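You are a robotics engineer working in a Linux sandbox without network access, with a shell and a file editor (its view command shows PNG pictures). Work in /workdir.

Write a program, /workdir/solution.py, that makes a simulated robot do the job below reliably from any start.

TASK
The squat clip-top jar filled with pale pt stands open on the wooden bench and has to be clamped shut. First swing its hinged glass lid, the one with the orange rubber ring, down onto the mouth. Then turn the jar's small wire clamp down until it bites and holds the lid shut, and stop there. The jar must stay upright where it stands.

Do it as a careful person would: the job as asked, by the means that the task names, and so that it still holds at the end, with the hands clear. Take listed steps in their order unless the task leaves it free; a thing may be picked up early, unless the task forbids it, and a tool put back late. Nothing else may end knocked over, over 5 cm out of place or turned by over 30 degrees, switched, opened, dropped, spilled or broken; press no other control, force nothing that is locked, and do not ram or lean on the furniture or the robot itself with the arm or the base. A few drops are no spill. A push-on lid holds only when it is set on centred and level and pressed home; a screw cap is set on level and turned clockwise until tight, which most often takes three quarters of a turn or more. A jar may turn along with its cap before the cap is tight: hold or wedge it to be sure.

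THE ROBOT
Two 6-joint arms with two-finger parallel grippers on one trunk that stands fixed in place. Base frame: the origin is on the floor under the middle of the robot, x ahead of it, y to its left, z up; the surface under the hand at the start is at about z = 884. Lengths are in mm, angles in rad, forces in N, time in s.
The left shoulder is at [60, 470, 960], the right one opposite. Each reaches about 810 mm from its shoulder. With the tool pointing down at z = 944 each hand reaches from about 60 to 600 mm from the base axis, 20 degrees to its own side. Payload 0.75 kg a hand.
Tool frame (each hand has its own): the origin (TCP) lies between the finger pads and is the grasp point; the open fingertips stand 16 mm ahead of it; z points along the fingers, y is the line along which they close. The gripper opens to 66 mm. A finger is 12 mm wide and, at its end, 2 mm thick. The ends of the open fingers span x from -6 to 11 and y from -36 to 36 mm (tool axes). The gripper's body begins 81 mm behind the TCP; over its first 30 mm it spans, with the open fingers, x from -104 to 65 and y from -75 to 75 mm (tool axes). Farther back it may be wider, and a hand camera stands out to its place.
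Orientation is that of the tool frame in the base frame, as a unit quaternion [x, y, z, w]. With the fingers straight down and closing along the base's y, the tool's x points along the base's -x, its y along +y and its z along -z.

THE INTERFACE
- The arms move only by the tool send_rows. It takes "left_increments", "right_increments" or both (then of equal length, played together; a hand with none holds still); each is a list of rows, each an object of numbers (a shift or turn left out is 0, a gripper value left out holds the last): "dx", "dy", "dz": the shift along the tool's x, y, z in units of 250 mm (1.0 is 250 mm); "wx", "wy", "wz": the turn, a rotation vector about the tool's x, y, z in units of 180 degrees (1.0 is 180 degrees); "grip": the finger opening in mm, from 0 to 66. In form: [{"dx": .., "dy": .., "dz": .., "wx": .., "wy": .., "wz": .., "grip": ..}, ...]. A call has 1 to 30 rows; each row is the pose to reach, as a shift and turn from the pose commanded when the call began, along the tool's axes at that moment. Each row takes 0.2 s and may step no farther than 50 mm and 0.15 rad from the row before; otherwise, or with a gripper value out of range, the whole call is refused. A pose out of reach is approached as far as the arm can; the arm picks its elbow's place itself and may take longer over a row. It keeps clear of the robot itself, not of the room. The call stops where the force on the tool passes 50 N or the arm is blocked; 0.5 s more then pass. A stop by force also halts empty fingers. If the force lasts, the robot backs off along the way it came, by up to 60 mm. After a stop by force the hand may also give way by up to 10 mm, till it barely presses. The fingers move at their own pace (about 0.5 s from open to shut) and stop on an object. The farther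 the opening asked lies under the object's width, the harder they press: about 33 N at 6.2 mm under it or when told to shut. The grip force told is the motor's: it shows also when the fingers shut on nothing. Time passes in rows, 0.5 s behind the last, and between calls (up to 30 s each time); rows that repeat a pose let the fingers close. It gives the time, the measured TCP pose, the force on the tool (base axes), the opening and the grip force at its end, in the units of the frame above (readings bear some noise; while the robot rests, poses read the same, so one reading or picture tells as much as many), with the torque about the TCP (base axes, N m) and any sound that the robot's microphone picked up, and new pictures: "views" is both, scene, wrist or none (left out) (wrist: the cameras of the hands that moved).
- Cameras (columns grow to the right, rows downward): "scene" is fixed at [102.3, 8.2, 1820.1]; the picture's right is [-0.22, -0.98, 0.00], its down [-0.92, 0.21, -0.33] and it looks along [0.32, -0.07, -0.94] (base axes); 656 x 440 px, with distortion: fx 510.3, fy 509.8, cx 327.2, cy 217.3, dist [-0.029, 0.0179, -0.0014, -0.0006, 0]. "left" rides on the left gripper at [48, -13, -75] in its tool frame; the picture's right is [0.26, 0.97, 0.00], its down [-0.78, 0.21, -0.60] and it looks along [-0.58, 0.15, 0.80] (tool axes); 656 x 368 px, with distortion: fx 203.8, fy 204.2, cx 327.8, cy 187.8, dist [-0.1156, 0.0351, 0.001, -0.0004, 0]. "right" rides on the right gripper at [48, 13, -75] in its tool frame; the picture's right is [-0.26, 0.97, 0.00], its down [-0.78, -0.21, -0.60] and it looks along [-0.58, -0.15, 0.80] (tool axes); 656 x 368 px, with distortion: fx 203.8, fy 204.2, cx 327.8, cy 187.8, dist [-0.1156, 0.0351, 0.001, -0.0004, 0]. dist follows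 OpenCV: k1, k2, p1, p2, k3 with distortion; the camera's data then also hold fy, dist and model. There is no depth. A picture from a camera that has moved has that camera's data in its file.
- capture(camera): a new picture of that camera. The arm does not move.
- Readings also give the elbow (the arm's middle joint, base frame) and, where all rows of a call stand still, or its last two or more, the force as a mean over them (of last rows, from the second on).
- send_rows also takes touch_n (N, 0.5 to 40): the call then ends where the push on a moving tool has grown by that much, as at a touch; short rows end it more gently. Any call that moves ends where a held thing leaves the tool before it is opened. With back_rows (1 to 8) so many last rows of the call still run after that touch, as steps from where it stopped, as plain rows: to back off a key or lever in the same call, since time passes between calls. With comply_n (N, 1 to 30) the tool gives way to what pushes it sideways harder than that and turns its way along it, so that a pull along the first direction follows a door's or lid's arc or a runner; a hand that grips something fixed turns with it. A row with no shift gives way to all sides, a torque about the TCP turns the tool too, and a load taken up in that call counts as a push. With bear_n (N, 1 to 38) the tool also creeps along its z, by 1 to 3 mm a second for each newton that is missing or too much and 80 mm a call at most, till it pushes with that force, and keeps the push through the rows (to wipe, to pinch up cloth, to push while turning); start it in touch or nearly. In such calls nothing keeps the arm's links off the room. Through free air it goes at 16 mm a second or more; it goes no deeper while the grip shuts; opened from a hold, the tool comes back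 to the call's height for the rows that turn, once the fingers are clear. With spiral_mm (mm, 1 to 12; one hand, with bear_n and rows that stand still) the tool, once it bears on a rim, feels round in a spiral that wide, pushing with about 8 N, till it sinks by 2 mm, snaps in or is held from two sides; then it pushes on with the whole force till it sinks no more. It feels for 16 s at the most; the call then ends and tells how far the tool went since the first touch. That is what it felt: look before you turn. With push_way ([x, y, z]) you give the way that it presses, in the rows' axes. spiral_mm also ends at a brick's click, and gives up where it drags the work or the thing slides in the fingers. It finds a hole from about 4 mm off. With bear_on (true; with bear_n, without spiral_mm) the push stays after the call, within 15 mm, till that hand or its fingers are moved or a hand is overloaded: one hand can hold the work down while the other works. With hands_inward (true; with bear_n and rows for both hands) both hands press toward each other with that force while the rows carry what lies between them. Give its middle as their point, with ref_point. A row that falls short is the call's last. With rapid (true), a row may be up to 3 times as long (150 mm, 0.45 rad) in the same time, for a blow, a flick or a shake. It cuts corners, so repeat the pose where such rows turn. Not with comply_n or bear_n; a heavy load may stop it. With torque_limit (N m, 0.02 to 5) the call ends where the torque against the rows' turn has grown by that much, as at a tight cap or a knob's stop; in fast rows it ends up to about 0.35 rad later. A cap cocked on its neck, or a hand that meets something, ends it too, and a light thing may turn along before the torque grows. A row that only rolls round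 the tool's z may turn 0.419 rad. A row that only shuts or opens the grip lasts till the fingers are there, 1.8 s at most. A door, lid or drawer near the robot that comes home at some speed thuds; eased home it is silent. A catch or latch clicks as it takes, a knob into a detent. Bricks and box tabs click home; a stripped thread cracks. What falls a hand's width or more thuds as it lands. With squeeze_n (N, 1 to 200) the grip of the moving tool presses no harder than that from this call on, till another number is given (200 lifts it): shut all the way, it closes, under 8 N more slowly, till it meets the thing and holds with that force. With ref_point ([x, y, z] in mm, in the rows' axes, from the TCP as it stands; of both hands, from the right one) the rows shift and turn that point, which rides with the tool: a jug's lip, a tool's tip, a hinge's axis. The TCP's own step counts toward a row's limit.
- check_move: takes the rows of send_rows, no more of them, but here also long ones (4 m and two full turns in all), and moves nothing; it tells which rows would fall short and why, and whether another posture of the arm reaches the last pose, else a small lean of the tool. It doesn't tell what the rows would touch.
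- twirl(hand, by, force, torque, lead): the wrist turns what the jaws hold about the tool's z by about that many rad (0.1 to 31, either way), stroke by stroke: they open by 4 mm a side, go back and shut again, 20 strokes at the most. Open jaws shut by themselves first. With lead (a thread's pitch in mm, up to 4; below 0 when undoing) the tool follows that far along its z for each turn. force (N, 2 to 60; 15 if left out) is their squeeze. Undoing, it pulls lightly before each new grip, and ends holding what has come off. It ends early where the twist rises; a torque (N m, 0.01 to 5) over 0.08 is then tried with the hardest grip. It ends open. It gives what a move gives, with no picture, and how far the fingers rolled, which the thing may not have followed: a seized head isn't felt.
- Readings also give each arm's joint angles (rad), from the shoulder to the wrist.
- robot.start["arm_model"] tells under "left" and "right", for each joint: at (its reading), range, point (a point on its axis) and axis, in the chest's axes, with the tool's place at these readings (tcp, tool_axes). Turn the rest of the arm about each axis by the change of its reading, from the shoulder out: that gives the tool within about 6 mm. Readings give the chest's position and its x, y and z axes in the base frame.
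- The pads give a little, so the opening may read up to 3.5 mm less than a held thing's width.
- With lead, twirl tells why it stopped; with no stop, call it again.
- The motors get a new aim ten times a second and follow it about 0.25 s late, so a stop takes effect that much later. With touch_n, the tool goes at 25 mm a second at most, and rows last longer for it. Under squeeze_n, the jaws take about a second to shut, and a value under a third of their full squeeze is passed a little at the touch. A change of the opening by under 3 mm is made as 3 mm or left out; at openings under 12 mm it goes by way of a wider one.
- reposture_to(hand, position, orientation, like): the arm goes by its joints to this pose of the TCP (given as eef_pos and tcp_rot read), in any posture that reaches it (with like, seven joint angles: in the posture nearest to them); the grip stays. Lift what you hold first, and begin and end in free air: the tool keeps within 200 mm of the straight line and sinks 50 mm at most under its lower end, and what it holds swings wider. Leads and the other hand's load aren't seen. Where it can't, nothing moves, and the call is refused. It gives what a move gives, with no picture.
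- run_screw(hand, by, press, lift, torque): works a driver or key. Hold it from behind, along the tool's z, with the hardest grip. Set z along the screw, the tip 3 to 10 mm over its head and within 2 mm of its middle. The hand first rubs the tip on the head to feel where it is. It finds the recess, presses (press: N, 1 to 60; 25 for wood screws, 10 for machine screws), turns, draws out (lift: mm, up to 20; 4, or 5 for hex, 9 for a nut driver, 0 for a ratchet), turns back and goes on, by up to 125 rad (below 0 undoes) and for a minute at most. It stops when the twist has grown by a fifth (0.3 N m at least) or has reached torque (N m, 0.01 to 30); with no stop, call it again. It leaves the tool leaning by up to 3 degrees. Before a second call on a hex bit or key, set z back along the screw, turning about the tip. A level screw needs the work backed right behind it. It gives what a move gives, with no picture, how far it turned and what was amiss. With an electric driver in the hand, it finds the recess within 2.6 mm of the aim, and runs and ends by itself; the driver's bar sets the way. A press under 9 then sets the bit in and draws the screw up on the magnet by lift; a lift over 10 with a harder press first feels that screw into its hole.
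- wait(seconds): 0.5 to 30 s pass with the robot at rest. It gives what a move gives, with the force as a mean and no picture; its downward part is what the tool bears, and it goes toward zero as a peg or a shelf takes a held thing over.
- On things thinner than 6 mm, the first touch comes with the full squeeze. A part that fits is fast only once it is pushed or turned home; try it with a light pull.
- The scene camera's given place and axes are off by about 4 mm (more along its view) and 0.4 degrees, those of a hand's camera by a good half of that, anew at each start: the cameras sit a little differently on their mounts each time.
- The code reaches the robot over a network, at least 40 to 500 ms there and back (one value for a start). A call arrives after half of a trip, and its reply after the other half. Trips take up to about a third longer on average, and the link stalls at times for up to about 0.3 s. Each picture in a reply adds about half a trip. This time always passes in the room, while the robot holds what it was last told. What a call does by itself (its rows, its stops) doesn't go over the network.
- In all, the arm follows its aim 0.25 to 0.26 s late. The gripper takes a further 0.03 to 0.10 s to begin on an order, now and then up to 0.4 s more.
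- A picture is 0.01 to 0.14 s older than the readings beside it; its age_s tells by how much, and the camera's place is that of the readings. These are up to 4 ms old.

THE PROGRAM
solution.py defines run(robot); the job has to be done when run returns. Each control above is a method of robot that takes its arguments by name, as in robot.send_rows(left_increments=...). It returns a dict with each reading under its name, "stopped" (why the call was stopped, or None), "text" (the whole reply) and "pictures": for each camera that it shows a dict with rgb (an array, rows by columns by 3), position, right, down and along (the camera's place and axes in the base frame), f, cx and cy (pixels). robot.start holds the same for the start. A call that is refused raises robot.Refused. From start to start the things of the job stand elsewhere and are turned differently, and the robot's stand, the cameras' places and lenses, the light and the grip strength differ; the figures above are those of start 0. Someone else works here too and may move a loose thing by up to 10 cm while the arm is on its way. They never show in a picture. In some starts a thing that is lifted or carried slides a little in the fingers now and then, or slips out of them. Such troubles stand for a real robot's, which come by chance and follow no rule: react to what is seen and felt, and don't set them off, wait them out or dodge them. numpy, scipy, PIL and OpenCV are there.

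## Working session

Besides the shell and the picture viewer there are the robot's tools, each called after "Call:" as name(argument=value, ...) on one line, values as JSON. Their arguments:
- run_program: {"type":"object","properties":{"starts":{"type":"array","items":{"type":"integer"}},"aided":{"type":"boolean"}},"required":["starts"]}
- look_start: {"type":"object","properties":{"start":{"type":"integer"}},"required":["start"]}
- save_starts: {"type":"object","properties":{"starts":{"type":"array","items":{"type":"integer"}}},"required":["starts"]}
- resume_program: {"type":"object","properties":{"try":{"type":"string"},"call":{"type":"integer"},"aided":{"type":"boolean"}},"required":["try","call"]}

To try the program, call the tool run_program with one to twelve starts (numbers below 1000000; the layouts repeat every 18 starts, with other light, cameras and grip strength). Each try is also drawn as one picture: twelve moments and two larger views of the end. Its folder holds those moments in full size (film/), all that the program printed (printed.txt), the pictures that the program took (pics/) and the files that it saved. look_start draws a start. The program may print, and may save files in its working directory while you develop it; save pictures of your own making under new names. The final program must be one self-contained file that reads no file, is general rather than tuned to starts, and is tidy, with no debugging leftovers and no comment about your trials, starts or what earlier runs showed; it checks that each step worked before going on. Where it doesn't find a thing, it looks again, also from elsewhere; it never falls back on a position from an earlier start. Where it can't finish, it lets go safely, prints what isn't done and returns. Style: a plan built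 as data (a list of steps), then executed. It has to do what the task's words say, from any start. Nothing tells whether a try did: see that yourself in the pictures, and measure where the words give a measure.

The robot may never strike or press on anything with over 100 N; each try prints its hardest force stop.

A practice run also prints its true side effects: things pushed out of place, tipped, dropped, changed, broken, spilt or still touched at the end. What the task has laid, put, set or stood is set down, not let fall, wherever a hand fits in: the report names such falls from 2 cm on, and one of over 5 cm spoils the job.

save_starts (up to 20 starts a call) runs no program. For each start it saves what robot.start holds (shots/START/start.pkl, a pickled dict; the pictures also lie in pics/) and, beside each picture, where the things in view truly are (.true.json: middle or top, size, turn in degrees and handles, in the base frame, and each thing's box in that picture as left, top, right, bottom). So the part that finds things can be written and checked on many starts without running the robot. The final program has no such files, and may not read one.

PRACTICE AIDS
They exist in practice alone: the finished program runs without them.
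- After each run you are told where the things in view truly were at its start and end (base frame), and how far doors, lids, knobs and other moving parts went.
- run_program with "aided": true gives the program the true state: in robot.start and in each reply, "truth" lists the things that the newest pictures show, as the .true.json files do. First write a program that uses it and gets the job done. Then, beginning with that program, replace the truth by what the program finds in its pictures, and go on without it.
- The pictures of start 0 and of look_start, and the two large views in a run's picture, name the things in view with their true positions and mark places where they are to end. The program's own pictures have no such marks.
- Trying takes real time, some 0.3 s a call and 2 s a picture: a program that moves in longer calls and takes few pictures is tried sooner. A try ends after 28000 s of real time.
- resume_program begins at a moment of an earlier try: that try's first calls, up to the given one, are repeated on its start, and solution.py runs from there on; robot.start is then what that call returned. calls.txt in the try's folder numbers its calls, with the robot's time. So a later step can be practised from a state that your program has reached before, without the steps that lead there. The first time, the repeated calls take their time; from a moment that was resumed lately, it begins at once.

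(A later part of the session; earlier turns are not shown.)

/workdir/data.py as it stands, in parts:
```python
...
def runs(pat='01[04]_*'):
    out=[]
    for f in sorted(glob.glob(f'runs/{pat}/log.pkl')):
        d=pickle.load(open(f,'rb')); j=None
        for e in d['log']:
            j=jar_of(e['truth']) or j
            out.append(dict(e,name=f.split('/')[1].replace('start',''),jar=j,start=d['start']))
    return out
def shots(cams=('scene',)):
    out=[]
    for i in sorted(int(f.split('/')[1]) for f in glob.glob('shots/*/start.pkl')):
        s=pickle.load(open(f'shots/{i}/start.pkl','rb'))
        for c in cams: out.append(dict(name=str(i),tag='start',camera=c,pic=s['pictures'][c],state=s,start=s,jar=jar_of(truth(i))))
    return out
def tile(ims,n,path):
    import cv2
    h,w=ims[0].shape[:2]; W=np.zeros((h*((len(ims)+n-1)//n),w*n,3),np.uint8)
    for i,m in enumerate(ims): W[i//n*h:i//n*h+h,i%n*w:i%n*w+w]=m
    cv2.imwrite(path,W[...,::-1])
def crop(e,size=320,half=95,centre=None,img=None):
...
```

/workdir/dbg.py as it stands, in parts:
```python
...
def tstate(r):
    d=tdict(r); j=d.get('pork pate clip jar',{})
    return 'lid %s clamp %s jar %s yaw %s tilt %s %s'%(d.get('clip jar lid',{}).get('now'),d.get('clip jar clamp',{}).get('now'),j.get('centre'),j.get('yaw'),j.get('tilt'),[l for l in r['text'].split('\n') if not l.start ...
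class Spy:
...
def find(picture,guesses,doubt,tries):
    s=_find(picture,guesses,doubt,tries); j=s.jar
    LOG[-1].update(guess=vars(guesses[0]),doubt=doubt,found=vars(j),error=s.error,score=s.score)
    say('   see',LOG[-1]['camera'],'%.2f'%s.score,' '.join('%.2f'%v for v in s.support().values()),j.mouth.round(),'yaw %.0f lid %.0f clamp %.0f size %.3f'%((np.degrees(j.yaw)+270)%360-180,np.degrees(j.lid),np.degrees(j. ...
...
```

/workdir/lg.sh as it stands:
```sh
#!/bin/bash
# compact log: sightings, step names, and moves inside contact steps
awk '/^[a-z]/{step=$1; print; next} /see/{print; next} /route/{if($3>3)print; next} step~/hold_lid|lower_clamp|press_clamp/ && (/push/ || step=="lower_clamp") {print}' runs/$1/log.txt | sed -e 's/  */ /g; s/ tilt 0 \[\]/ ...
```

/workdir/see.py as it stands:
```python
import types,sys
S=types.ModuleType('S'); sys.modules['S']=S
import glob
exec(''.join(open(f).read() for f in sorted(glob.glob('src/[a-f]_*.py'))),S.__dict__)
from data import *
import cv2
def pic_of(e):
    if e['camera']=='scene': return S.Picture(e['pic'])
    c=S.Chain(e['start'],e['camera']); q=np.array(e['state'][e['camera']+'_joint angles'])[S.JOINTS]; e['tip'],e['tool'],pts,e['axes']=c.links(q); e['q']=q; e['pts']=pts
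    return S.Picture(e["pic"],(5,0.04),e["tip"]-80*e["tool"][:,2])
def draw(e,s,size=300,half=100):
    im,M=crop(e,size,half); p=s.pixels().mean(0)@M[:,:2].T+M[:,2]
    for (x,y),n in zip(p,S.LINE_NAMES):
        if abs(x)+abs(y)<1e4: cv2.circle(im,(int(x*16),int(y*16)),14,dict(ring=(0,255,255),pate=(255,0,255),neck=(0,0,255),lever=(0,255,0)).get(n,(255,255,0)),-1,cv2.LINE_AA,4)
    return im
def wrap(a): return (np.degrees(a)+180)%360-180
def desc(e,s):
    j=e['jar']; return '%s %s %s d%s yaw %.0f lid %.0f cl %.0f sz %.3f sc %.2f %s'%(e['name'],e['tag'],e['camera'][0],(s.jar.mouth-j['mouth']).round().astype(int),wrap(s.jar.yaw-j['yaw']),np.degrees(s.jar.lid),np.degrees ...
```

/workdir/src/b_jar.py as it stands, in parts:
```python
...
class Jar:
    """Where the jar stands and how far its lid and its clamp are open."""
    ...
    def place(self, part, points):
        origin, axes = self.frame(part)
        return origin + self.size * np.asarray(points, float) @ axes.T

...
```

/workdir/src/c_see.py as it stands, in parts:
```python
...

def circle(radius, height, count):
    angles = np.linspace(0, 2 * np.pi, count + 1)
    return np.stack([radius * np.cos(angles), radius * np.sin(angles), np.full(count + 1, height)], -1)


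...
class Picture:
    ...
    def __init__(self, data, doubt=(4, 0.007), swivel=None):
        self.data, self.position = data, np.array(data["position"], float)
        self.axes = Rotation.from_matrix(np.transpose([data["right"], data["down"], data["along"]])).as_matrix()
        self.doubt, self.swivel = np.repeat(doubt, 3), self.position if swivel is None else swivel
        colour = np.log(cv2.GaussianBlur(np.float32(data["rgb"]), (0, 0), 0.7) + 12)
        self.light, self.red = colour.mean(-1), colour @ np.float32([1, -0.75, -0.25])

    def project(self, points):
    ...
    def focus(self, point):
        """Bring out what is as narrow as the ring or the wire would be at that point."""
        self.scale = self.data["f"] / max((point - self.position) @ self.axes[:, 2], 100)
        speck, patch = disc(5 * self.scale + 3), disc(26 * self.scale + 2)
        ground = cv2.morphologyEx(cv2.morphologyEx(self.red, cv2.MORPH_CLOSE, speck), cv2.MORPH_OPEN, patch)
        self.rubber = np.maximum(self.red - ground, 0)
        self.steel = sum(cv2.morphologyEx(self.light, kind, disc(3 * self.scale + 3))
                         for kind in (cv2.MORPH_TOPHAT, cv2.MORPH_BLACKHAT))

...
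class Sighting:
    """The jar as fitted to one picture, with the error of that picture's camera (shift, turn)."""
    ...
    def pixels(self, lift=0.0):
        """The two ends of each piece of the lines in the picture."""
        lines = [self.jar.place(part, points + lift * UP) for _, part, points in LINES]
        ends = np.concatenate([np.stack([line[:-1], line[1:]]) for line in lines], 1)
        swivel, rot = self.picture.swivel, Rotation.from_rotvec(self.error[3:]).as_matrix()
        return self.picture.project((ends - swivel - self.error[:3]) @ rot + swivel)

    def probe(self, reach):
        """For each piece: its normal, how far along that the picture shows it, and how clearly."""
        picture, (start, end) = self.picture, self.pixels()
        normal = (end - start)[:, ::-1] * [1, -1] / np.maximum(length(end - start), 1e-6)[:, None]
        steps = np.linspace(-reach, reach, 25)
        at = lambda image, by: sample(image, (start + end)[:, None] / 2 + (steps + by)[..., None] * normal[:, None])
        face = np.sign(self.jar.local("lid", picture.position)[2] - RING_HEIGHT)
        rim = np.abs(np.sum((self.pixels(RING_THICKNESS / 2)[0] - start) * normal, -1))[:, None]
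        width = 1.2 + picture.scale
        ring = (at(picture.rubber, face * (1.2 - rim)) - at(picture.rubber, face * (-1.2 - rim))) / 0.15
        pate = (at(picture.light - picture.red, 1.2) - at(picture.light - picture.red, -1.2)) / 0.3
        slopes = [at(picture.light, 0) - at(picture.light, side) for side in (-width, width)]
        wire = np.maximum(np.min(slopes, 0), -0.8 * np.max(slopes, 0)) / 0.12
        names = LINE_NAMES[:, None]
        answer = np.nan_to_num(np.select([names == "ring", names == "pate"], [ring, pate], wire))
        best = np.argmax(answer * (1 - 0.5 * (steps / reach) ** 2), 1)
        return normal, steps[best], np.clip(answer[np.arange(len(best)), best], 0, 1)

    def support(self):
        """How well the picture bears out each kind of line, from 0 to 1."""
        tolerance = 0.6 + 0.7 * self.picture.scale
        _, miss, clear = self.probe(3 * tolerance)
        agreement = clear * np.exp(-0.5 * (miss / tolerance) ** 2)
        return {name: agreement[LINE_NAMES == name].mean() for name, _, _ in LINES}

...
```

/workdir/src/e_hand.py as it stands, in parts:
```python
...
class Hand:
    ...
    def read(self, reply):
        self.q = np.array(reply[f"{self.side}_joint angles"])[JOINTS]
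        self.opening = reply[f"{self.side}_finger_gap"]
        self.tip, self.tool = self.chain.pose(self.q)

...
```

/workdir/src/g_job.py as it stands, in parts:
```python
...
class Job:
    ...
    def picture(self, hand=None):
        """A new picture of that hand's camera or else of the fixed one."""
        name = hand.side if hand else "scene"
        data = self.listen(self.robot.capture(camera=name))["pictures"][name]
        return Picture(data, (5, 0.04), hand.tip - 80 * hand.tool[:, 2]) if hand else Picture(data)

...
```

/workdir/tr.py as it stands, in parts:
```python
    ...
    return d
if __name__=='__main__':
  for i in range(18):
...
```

```bash
cd /workdir && ./lg.sh 016_start9 | head -48 | cut -c1-140; nproc; cat > t8.py <<'EOF'
from see import *
import sys,os
from multiprocessing import Pool
from dataclasses import replace
np.set_printoptions(precision=2,suppress=True,linewidth=200)
cv2.setNumThreads(1)
E=[e for e in runs('01[046]_*') if e['jar'] and e['jar']['lid']<.1 and (e['camera']=='scene' or e['state'][e['camera']+'_finger_gap']>50) and 'clip jar clamp' in e['truth']]
def one(i):
    e=E[i]; j=S.Jar(**e['jar']); p=pic_of(e)
    D=np.array([6,6,4,.03,.05,.15,.003])
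    t=S.find(p,[j],D,4)
    fs=[S.find(p,[replace(j,yaw=j.yaw+a,clamp=c)],D*[1,1,1,3,1,1,1],2) for a in np.radians([35,80,130,180,-130,-80,-35]) for c in np.radians([80,42,5])]
    return t.score,t.support()['lever'],wrap(t.jar.yaw-j.yaw),np.degrees(t.jar.clamp-j.clamp),np.array([f.support()['lever'] for f in fs]).reshape(-1,3).max(0),max(f.score for f in fs)
if __name__=='__main__':
    R=Pool().map(one,range(len(E)))
    for cam in (1,0):
      for op in (1,0):
        r=[x for e,x in zip(E,R) if (e['camera']=='scene')==cam and (e['jar']['clamp']>1)==op and x[0]>.46]
        pc=lambda v:np.percentile(v,[5,25,50,75,95],axis=0).T
        print('scene' if cam else 'hand','up' if op else 'down',len(r),'true lever',pc([x[1] for x in r]),'yaw',pc([x[2] for x in r]),'cl',pc([x[3] for x in r]).round(),'wins %.2f'%np.mean([x[0]>x[5] for x in r])); print('   false max',pc([x[4] for x in r]).round(2).tolist())
EOF
export OMP_NUM_THREADS=1 OPENBLAS_NUM_THREADS=1; time python3 t8.py
```

```text
find_jar
 see scene 0.48 0.35 0.68 0.41 0.71 [383 94 973] yaw 111 lid 129 clamp 82 1.005 [ 0 -0 -1] [0.1 0.1 0 ]
 see left 0.50 0.50 0.27 0.40 0.73 [ 444 -375 961] yaw -14 lid -10 clamp 46 0.991 [0 1 2] [-1.1 -4.2 0.4]
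 see scene 0.49 0.35 0.67 0.41 0.73 [383 94 973] yaw 111 lid 129 clamp 82 1.005 [ 0 -0 -1] [0.1 0.1 0 ]
 see right 0.34 0.52 0.28 0.18 0.06 [ 406 -314 967] yaw -175 lid 100 clamp 60 1.000 [0 1 0] [0.7 0.4 0 ]
 see scene 0.47 0.34 0.68 0.41 0.70 [383 93 973] yaw 111 lid 128 clamp 82 1.005 [ 0 -0 -1] [0.1 0.1 0 ]
 see left 0.61 0.66 0.35 0.40 0.82 [ 405 -305 964] yaw -3 lid -4 clamp 73 0.996 [0 0 1] [1.2 2.1 0.2]
 see scene 0.46 0.68 0.29 0.23 0.20 [285 63 971] yaw -83 lid 129 clamp 78 1.000 [ 0 -0 -0] [-0 -0.1 0 ]
 see right 0.49 0.56 0.18 0.41 0.58 [194 303 949] yaw 170 lid 129 clamp 70 0.986 [ 1 -0 5] [ 3.2 4.9 -0.8]
 see scene 0.48 0.35 0.68 0.40 0.72 [383 94 973] yaw 111 lid 128 clamp 82 1.005 [ 0 -0 -1] [0.2 0.1 0 ]
 see left 0.57 0.66 0.26 0.28 0.79 [ 406 -342 969] yaw 48 lid 5 clamp 52 0.997 [0 1 0] [-3 2.3 0.1]
 see scene 0.44 0.30 0.54 0.39 0.74 [383 90 970] yaw 112 lid 127 clamp 79 1.000 [ 0 -0 -0] [-0.1 0 0 ]
 see right 0.65 0.58 0.77 0.55 0.80 [377 92 967] yaw 112 lid 123 clamp 79 0.999 [ 0 -0 1] [-1.3 0.9 -0.2]
 see scene 0.49 0.36 0.67 0.41 0.72 [383 94 973] yaw 111 lid 129 clamp 82 1.005 [ 0 -0 -1] [0.1 0.1 0 ]
reach_behind_lid
 see scene 0.48 0.31 0.68 0.43 0.78 [386 93 971] yaw 111 lid 126 clamp 81 1.000 [-1 -0 -4] [ 0.1 -0 0 ]
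 see right 0.49 0.32 0.74 0.42 0.76 [374 97 967] yaw 112 lid 122 clamp 77 0.999 [ 0 -1 -0] [-0.7 2 -0.4]
 see scene 0.48 0.37 0.64 0.38 0.69 [381 89 968] yaw 113 lid 125 clamp 77 0.999 [-1 1 -0] [-0.2 0 -0.1]
 see right 0.49 0.34 0.73 0.39 0.75 [367 103 969] yaw 111 lid 123 clamp 77 0.999 [ 1 -1 -3] [ 0.5 3.3 -0.2]
swing_lid
 see scene 0.64 0.65 0.52 0.56 0.74 [374 93 967] yaw 112 lid -1 clamp 77 0.998 [-1 1 2] [ 0.1 0.3 -0.1]
 see right 0.61 0.64 0.50 0.51 0.72 [374 97 964] yaw 112 lid -2 clamp 78 0.997 [ 0 -6 4] [-1.2 1.4 0.8]
face_jar
 see scene 0.63 0.65 0.53 0.55 0.73 [376 92 963] yaw 112 lid -1 clamp 76 0.997 [-0 0 1] [ 0.1 0.1 -0 ]
 see right 0.68 0.77 0.35 0.63 0.74 [375 94 962] yaw 112 lid -1 clamp 76 0.997 [ 1 -4 1] [-1.9 1.4 0.7]
reach_over_lid
 see scene 0.63 0.65 0.52 0.56 0.73 [376 91 961] yaw 112 lid -1 clamp 75 0.996 [-0 0 1] [ 0 0.1 -0 ]
 see left 0.67 0.73 0.32 0.69 0.74 [377 94 964] yaw 111 clamp 81 0.997 [-1 -5 -5] [1.1 1.4 4.4]
hold_lid
 59 r7 tip[-7,2,22] miss[0,0,6] f[-12,-10,3] push[0,0,-14] | clamp 79.9 jar [378, 96, 923] yaw 111
 60 r4 tip[-8,2,22] miss[0,1,0] f[15,12,18] push[0,0,-18] | clamp 79.9 jar [378, 96, 923] yaw 111
lower_clamp
 see scene 0.60 0.58 0.48 0.60 0.73 [376 91 963] yaw 112 clamp 78 0.996 [0 0 1] [ 0 0.2 -0 ]
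 see left 0.64 0.69 0.34 0.65 0.76 [376 94 966] yaw 111 clamp 81 0.997 [-1 -5 -4] [0.8 1.7 4.3]
 63 l4 tip[58,49,70] miss[2,0,-1] f[0,-1,4] | clamp 79.9 jar [378, 96, 923] yaw 111
 64 l5 tip[82,-2,12] miss[1,0,-1] f[-14,16,-3] | clamp 79.9 jar [378, 96, 923] yaw 111
 65 l12 tip[77,-1,-17] miss[-1,0,1] f[4,-3,7] | clamp 71.3 jar [378, 96, 923] yaw 111
 66 l7 tip[76,-2,-33] miss[1,0,1] f[3,-2,7] | clamp 40.2 jar [378, 96, 923] yaw 111
 67 l5 tip[69,-1,-45] miss[0,1,-2] f[12,-12,-1] | clamp 17.4 jar [378, 96, 923] yaw 111
 68 l4 tip[64,-2,-49] miss[0,0,-2] f[15,-16,-2] | clamp 6.8 jar [378, 96, 923] yaw 111
press_clamp
 69 l5 tip[63,-2,-49] miss[1,0,-2] f[16,-12,-3] push[-5,0,0] r5 tip[-7,2,20] miss[0,0,0] f[-2,-1,11] push[2,0,-18] | clamp 6 jar [378, 96, 9
 70 l5 tip[63,-2,-49] miss[2,0,-2] f[19,-14,-1] push[-8,0,0] r5 tip[-7,2,20] miss[0,0,0] f[1,1,13] push[4,0,-20] | clamp 5.6 jar [378, 96, 9
 71 l5 tip[62,-3,-47] miss[1,-1,0] f[-6,13,-1] push[-13,0,0] r5 tip[-8,1,21] miss[-1,-1,0] f[-15,-10,9] push[7,0,-22] | clamp 5.2 jar [377, 
 72 l5 tip[60,-2,-49] miss[0,0,-1] f[-3,15,-1] push[-19,0,0] r5 tip[-8,1,20] miss[-1,0,-1] f[-2,2,19] push[10,0,-26] | clamp 1.7 jar [377, 9
 73 l5 tip[58,-3,-48] miss[0,-2,0] f[15,-3,3] push[-25,0,0] r5 tip[-9,1,20] miss[-1,-1,-1] f[-22,-12,13] push[13,0,-28] | clamp -0 jar [377,
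stand_back
 see scene 0.59 0.64 0.53 0.58 0.54 [374 90 964] yaw 113 clamp 2 0.996 [0 0 2] [-0 0.2 -0 ]
2
scene up 20 true lever [0.39 0.51 0.73 0.77 0.82] yaw [-0.62 -0.49  0.11  0.8   0.91] cl [-3. -2. -1.  0.  1.] wins 0.30
   false max [[0.2, 0.26, 0.32, 0.38, 0.44], [0.23, 0.36, 0.4, 0.51, 0.67], [0.48, 0.63, 0.72, 0.9, 0.97]]
scene down 19 true lever [0.33 0.55 0.64 0.67 0.78] yaw [-1.33  0.2   0.96  2.48  2.85] cl [-17. -17. -10.   3.   8.] wins 0.21
   false max [[0.25, 0.29, 0.34, 0.37, 0.4], [0.34, 0.37, 0.4, 0.51, 0.69], [0.55, 0.67, 0.76, 0.96, 0.97]]
hand up 48 true lever [0.42 0.69 0.77 0.84 0.9 ] yaw [-1.27 -0.95  0.04  0.38  1.44] cl [-4. -2. -1.  1.  4.] wins 0.75
   false max [[0.29, 0.42, 0.51, 0.56, 0.82], [0.42, 0.58, 0.68, 0.74, 0.8], [0.43, 0.48, 0.54, 0.62, 0.69]]
hand down 25 true lever [0.3  0.4  0.5  0.65 0.69] yaw [-1.47 -0.52 -0.06  0.78  1.24] cl [-6. -1.  1.  2.  8.] wins 0.12
   false max [[0.34, 0.43, 0.46, 0.52, 0.59], [0.42, 0.58, 0.65, 0.74, 0.77], [0.42, 0.49, 0.51, 0.65, 0.78]]
real	4m16.892s
user	8m1.015s
sys	0m0.495s
```

```bash
cd /workdir && python3 - <<'EOF'
from see import *
E=runs('016_start9')
a=cv2.resize(np.ascontiguousarray(E[0]['pic']['rgb']),(656,440))
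ims=[a[36:404]]
for i in (5,11,15):
    e=E[i]; im=np.ascontiguousarray(e['pic']['rgb']).copy(); p=pic_of(e); s=S.Sighting(p,S.Jar(**e['found']),e['error'])
    if i==5:
        for x,y in s.pixels().mean(0)[::3]: cv2.circle(im,(int(x),int(y)),0,(0,255,0),-1)
    ims.append(im)
tile(ims,2,'pics/a.png')
EOF
```

```text
Traceback (most recent call last):
  File "<stdin>", line 10, in <module>
  File "/workdir/data.py", line 28, in tile
    for i,m in enumerate(ims): W[i//n*h:i//n*h+h,i%n*w:i%n*w+w]=m
                               ~^^^^^^^^^^^^^^^^^^^^^^^^^^^^^^^
ValueError: could not broadcast input array from shape (440,656,3) into shape (368,656,3)
```

View /workdir/pics/a.png

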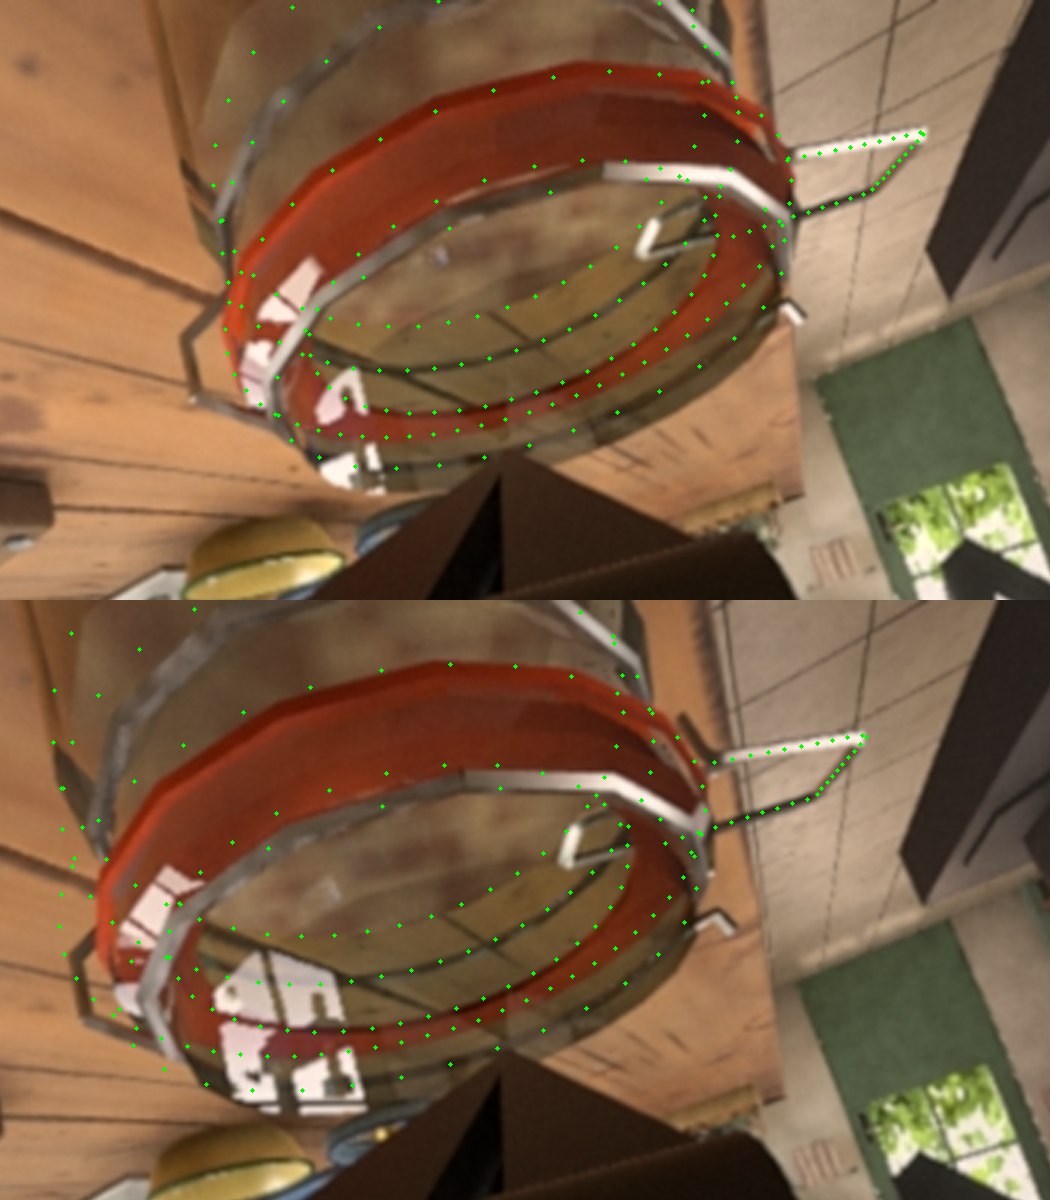

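```bash
cd /workdir && python3 - <<'EOF'
from see import *
E=runs('016_start9')
ims=[E[0]['pic']['rgb'][36:404]]
for i in (5,11,14):
    e=E[i]; im=np.ascontiguousarray(e['pic']['rgb']).copy(); p=pic_of(e); s=S.Sighting(p,S.Jar(**e['found']),e['error'])
    if i==5:
        for x,y in s.pixels().mean(0)[::3]: cv2.circle(im,(int(x),int(y)),0,(0,255,0),-1)
    ims.append(im[:368])
tile(ims,2,'pics/a.png')
EOF
```

```text
(no output)
```

View /workdir/pics/a.png

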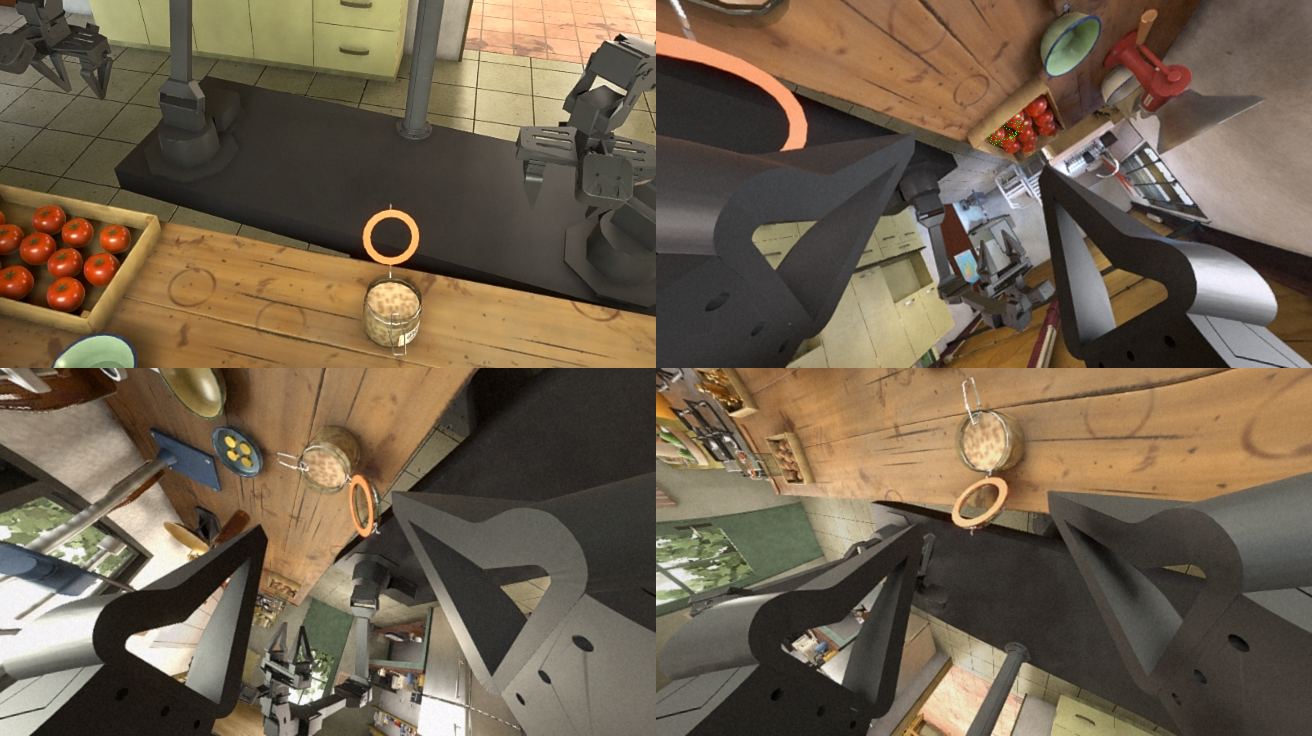

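```bash
cd /workdir && python3 - <<'EOF'
s=open('src/c_see.py').read()
s=s.replace('''        colour = np.log(cv2.GaussianBlur(np.float32(data["rgb"]), (0, 0), 0.7) + 12)
        self.light, self.red = colour.mean(-1), colour @ np.float32([1, -0.75, -0.25])
''','''        colour, redness = cv2.GaussianBlur(np.float32(data["rgb"]), (0, 0), 0.7) + 12, np.float32([1, -0.75, -0.25])
        self.light = np.log(colour).mean(-1)
        self.pale = self.light - np.log(colour) @ redness
        self.red = (np.log(colour) + colour * P['k']) @ redness
''')
s=s.replace("at(picture.light - picture.red, 1.2) - at(picture.light - picture.red, -1.2)","at(picture.pale, 1.2) - at(picture.pale, -1.2)")
s=s.replace("face * (-1.2 - rim))) / 0.15","face * (-1.2 - rim))) / P['r']")
s=s.replace('''        best = np.argmax(answer''','''        if P['n'] > 1: answer = ndimage.uniform_filter1d(answer / np.hypot(1, answer / P['c']), P['n'], axis=0)
        best = np.argmax(answer''')
s=s.replace("def circle(","P = dict(k=0, r=.15, n=1, c=2)\n\n\ndef circle(")
open('src/c_see.py','w').write(s)
EOF
cat > t9.py <<'EOF'
from see import *
import sys,os,time
from multiprocessing import Pool
from dataclasses import replace
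np.set_printoptions(precision=2,suppress=True,linewidth=200)
cv2.setNumThreads(1)
R=[e for e in runs('01[046]_*') if e['jar'] and (e['jar']['lid']<.1 or e['jar']['lid']>2) and 'clip jar clamp' in e['truth'] and e['tag']!='find_jar']
H=[e for e in R if e['camera']!='scene' and e['state'][e['camera']+'_finger_gap']>50]
G=dict(scene_open=shots(),scene_shut=[e for e in R if e['camera']=='scene' and e['jar']['lid']<.1][::3],hand_open=[e for e in H if e['jar']['lid']>2],hand_shut=[e for e in H if e['jar']['lid']<1][::2])
def one(a):
    g,i,P=a; S.P.update(P); e=G[g][i]; j=S.Jar(**e['jar']); p=pic_of(e)
    t=S.find(p,[j],np.array([6,6,4,.03,.05,.15,.003]),2)
    fs=[S.find(p,[replace(j,mouth=m,yaw=j.yaw+1)],np.array([35,35,4,.1,.05,.15,.003]),3) for m in ([480,-340,j.mouth[2]],j.mouth+[170,100,0],j.mouth+[20,-190,0])] if i%2==0 else []
    fs=[f for f in fs if np.linalg.norm(f.jar.place('lid',[0,0,0])-j.place('lid',[0,0,0]))>50]
    return t.score,*t.support().values(),max([f.score for f in fs],default=np.nan)
if __name__=='__main__':
    pool=Pool()
    for P in eval(sys.argv[1]):
        print(P)
        for g in G:
            r=np.array(pool.map(one,[(g,i,P) for i in range(len(G[g]))]))
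            pc=lambda v,q=[0,10,50,90]:np.nanpercentile(v,q)
            print(' ',g,len(r),'score',pc(r[:,0]),'ring',pc(r[:,1]),'lever',pc(r[:,4]),'false',pc(r[:,5],[50,90,100]))
EOF
export OMP_NUM_THREADS=1 OPENBLAS_NUM_THREADS=1; time python3 t9.py "[dict(k=0,r=.15,n=1),dict(k=1/150,r=.2,n=1),dict(k=1/150,r=.2,n=5,c=2)]"
```

```text
{'k': 0, 'r': 0.15, 'n': 1}
  scene_open 38 score [0.47 0.62 0.77 0.82] ring [0.35 0.66 0.85 0.93] lever [0.34 0.53 0.69 0.81] false [0.25 0.31 0.36]
  scene_shut 17 score [0.38 0.39 0.55 0.61] ring [0.27 0.38 0.61 0.69] lever [0.12 0.28 0.65 0.82] false [0.27 0.33 0.41]
  hand_open 18 score [0.38 0.46 0.59 0.73] ring [0.32 0.39 0.8  0.89] lever [0.   0.   0.31 0.77] false [0.3  0.39 0.46]
  hand_shut 37 score [0.49 0.57 0.64 0.68] ring [0.48 0.6  0.72 0.79] lever [0.19 0.45 0.74 0.85] false [0.29 0.36 0.46]
{'k': 0.006666666666666667, 'r': 0.2, 'n': 1}
  scene_open 38 score [0.52 0.7  0.81 0.85] ring [0.41 0.83 0.94 0.97] lever [0.35 0.53 0.69 0.81] false [0.25 0.32 0.37]
  scene_shut 17 score [0.36 0.38 0.58 0.62] ring [0.27 0.37 0.64 0.71] lever [0.12 0.28 0.64 0.82] false [0.27 0.33 0.34]
  hand_open 18 score [0.41 0.49 0.6  0.79] ring [0.43 0.47 0.86 0.94] lever [0.   0.   0.3  0.78] false [0.31 0.4  0.47]
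  hand_shut 37 score [0.56 0.59 0.65 0.69] ring [0.5  0.62 0.75 0.79] lever [0.31 0.48 0.74 0.85] false [0.29 0.37 0.44]
{'k': 0.006666666666666667, 'r': 0.2, 'n': 5, 'c': 2}
  scene_open 38 score [0.54 0.7  0.82 0.87] ring [0.44 0.9  0.98 0.99] lever [0.33 0.47 0.67 0.82] false [0.23 0.3  0.36]
  scene_shut 17 score [0.37 0.4  0.58 0.63] ring [0.37 0.4  0.66 0.75] lever [0.03 0.19 0.59 0.8 ] false [0.22 0.29 0.34]
  hand_open 18 score [0.48 0.49 0.63 0.8 ] ring [0.37 0.6  0.92 0.98] lever [0.   0.02 0.44 0.76] false [0.28 0.37 0.45]
  hand_shut 37 score [0.58 0.6  0.67 0.72] ring [0.5  0.68 0.81 0.85] lever [0.29 0.36 0.73 0.9 ] false [0.26 0.34 0.42]
real	1m40.965s
user	3m4.561s
sys	0m1.585s
```

```bash
cd /workdir && python3 - <<'EOF'
from see import *
np.set_printoptions(precision=2,suppress=True,linewidth=200)
S.P.update(k=1/150,r=.2,n=5)
E=shots(); ims=[]
for e in E:
    j=S.Jar(**e['jar']); p=pic_of(e); t=S.find(p,[j],np.array([6,6,4,.03,.05,.15,.003]),2)
    n,m,c=t.probe(3); e['t']=t
    e['s']=(t.score,np.median(m[:48]),np.median(m[48:84]),np.std(m[:48]),p.scale)
E.sort(key=lambda e:e['s'][0])
for e in E[:6]+E[-3:]: print(e['name'],np.array(e['s']),np.array(list(e['t'].support().values())))
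for e in E[:4]: ims.append(draw(e,e['t'],330,100))
for e in E[:4]: ims.append(crop(e,330,100,img=np.repeat(np.uint8(np.clip(e['t'].picture.rubber*200,0,255))[...,None],3,2))[0])
tile(ims,4,'pics/a.png')
EOF
```

```text
9 [0.54 0.75 1.75 1.04 0.66] [0.44 0.76 0.44 0.71]
30 [0.63 0.25 0.62 0.32 0.56] [0.85 0.62 0.3  0.33]
20 [0.66 0.5  0.25 0.58 0.61] [0.73 0.78 0.28 0.66]
23 [0.66 0.   0.25 0.85 0.52] [0.79 0.8  0.39 0.45]
18 [0.72 0.   0.25 0.19 0.38] [0.98 0.6  0.27 0.5 ]
12 [0.76 0.   0.5  0.15 0.51] [0.93 0.88 0.39 0.51]
14 [ 0.88 -0.25 -0.25  0.21  0.54] [0.96 0.93 0.53 0.9 ]
11 [ 0.88 -0.25  0.    0.14  0.63] [0.98 0.94 0.55 0.86]
35 [0.9  0.   0.   0.12 0.6 ] [0.99 0.93 0.69 0.8 ]
```

View /workdir/pics/a.png

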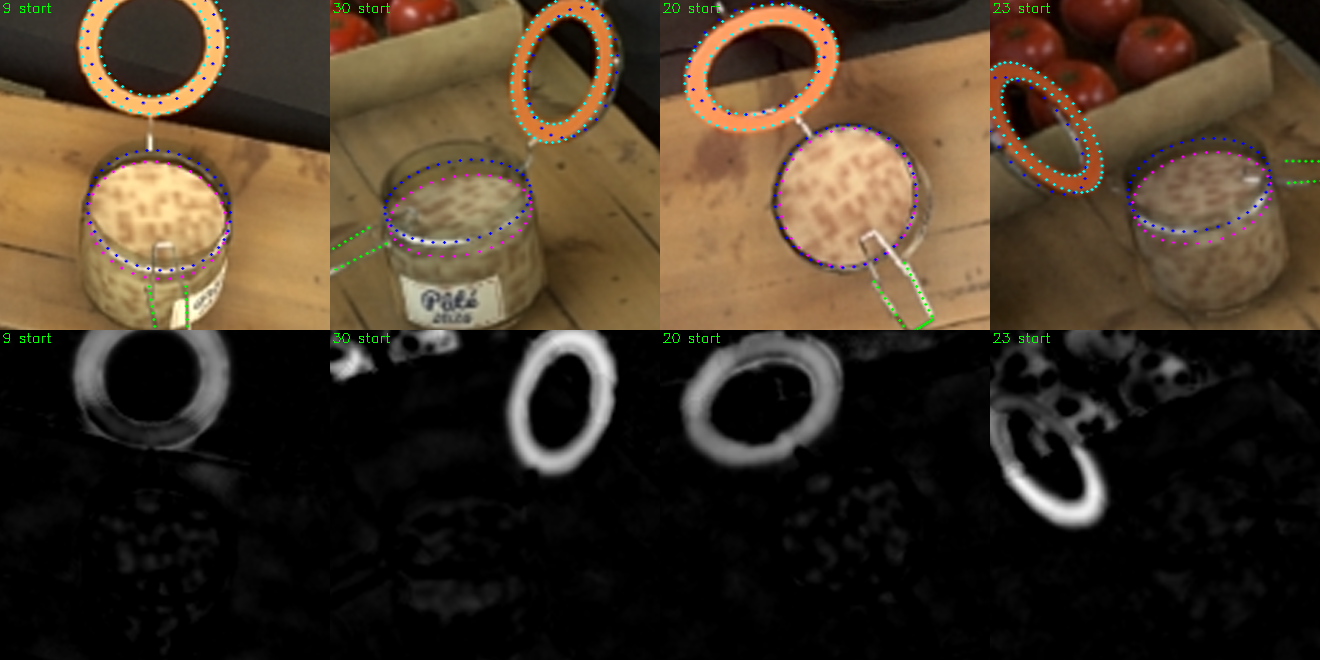

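```bash
cd /workdir && sed -i "s/(0, 0), 0.7) + 12, np/(0, 0), 0.7) + P['o'], np/; s/disc(26 \* self.scale + 2)/disc(P['p'] * self.scale + 2)/; s/^P = dict.*/P = dict(k=1\/150, r=.2, n=5, c=2, o=12, p=26)/" src/c_see.py && export OMP_NUM_THREADS=1 OPENBLAS_NUM_THREADS=1; time python3 t9.py "[dict(k=1/150,r=.2,o=12,p=32),dict(k=1/150,r=.18,o=30,p=32),dict(k=1/80,r=.22,o=30,p=32),dict(k=1/150,r=.26,o=30,p=32)]"
```

```text
{'k': 0.006666666666666667, 'r': 0.2, 'o': 12, 'p': 32}
  scene_open 38 score [0.55 0.7  0.83 0.87] ring [0.46 0.9  0.98 0.99] lever [0.33 0.47 0.68 0.82] false [0.23 0.35 0.36]
  scene_shut 17 score [0.38 0.4  0.58 0.63] ring [0.38 0.41 0.66 0.75] lever [0.03 0.19 0.6  0.8 ] false [0.25 0.31 0.35]
  hand_open 18 score [0.48 0.49 0.63 0.8 ] ring [0.37 0.58 0.92 0.98] lever [0.   0.02 0.43 0.76] false [0.3  0.37 0.46]
  hand_shut 37 score [0.58 0.6  0.67 0.72] ring [0.51 0.68 0.81 0.85] lever [0.29 0.36 0.73 0.91] false [0.28 0.35 0.43]
{'k': 0.006666666666666667, 'r': 0.18, 'o': 30, 'p': 32}
  scene_open 38 score [0.58 0.71 0.82 0.86] ring [0.53 0.93 0.98 0.99] lever [0.3  0.44 0.64 0.78] false [0.23 0.32 0.33]
  scene_shut 17 score [0.36 0.39 0.57 0.61] ring [0.38 0.41 0.67 0.76] lever [0.02 0.16 0.44 0.77] false [0.22 0.25 0.27]
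  hand_open 18 score [0.48 0.49 0.62 0.79] ring [0.41 0.61 0.92 0.99] lever [0.   0.02 0.41 0.73] false [0.28 0.35 0.45]
  hand_shut 37 score [0.56 0.58 0.65 0.71] ring [0.51 0.68 0.82 0.85] lever [0.26 0.31 0.69 0.89] false [0.26 0.31 0.37]
{'k': 0.0125, 'r': 0.22, 'o': 30, 'p': 32}
  scene_open 38 score [0.67 0.74 0.82 0.86] ring [0.72 0.97 0.99 0.99] lever [0.3  0.44 0.64 0.78] false [0.24 0.32 0.35]
  scene_shut 17 score [0.36 0.39 0.58 0.62] ring [0.39 0.41 0.68 0.76] lever [0.02 0.16 0.44 0.77] false [0.22 0.26 0.28]
  hand_open 18 score [0.49 0.52 0.62 0.79] ring [0.5  0.66 0.92 0.99] lever [0.   0.02 0.4  0.74] false [0.29 0.37 0.45]
  hand_shut 37 score [0.56 0.59 0.65 0.71] ring [0.52 0.69 0.83 0.86] lever [0.18 0.31 0.69 0.89] false [0.27 0.32 0.37]
{'k': 0.006666666666666667, 'r': 0.26, 'o': 30, 'p': 32}
  scene_open 38 score [0.56 0.69 0.82 0.85] ring [0.5  0.91 0.98 0.99] lever [0.3  0.44 0.64 0.78] false [0.21 0.24 0.32]
  scene_shut 17 score [0.34 0.36 0.55 0.6 ] ring [0.32 0.36 0.62 0.71] lever [0.02 0.16 0.44 0.76] false [0.19 0.23 0.24]
  hand_open 18 score [0.45 0.46 0.6  0.78] ring [0.32 0.55 0.91 0.98] lever [0.   0.02 0.41 0.73] false [0.25 0.34 0.44]
  hand_shut 37 score [0.54 0.56 0.63 0.69] ring [0.46 0.63 0.78 0.81] lever [0.27 0.32 0.7  0.89] false [0.22 0.27 0.32]
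real	2m17.352s
user	4m11.374s
sys	0m2.098s
```

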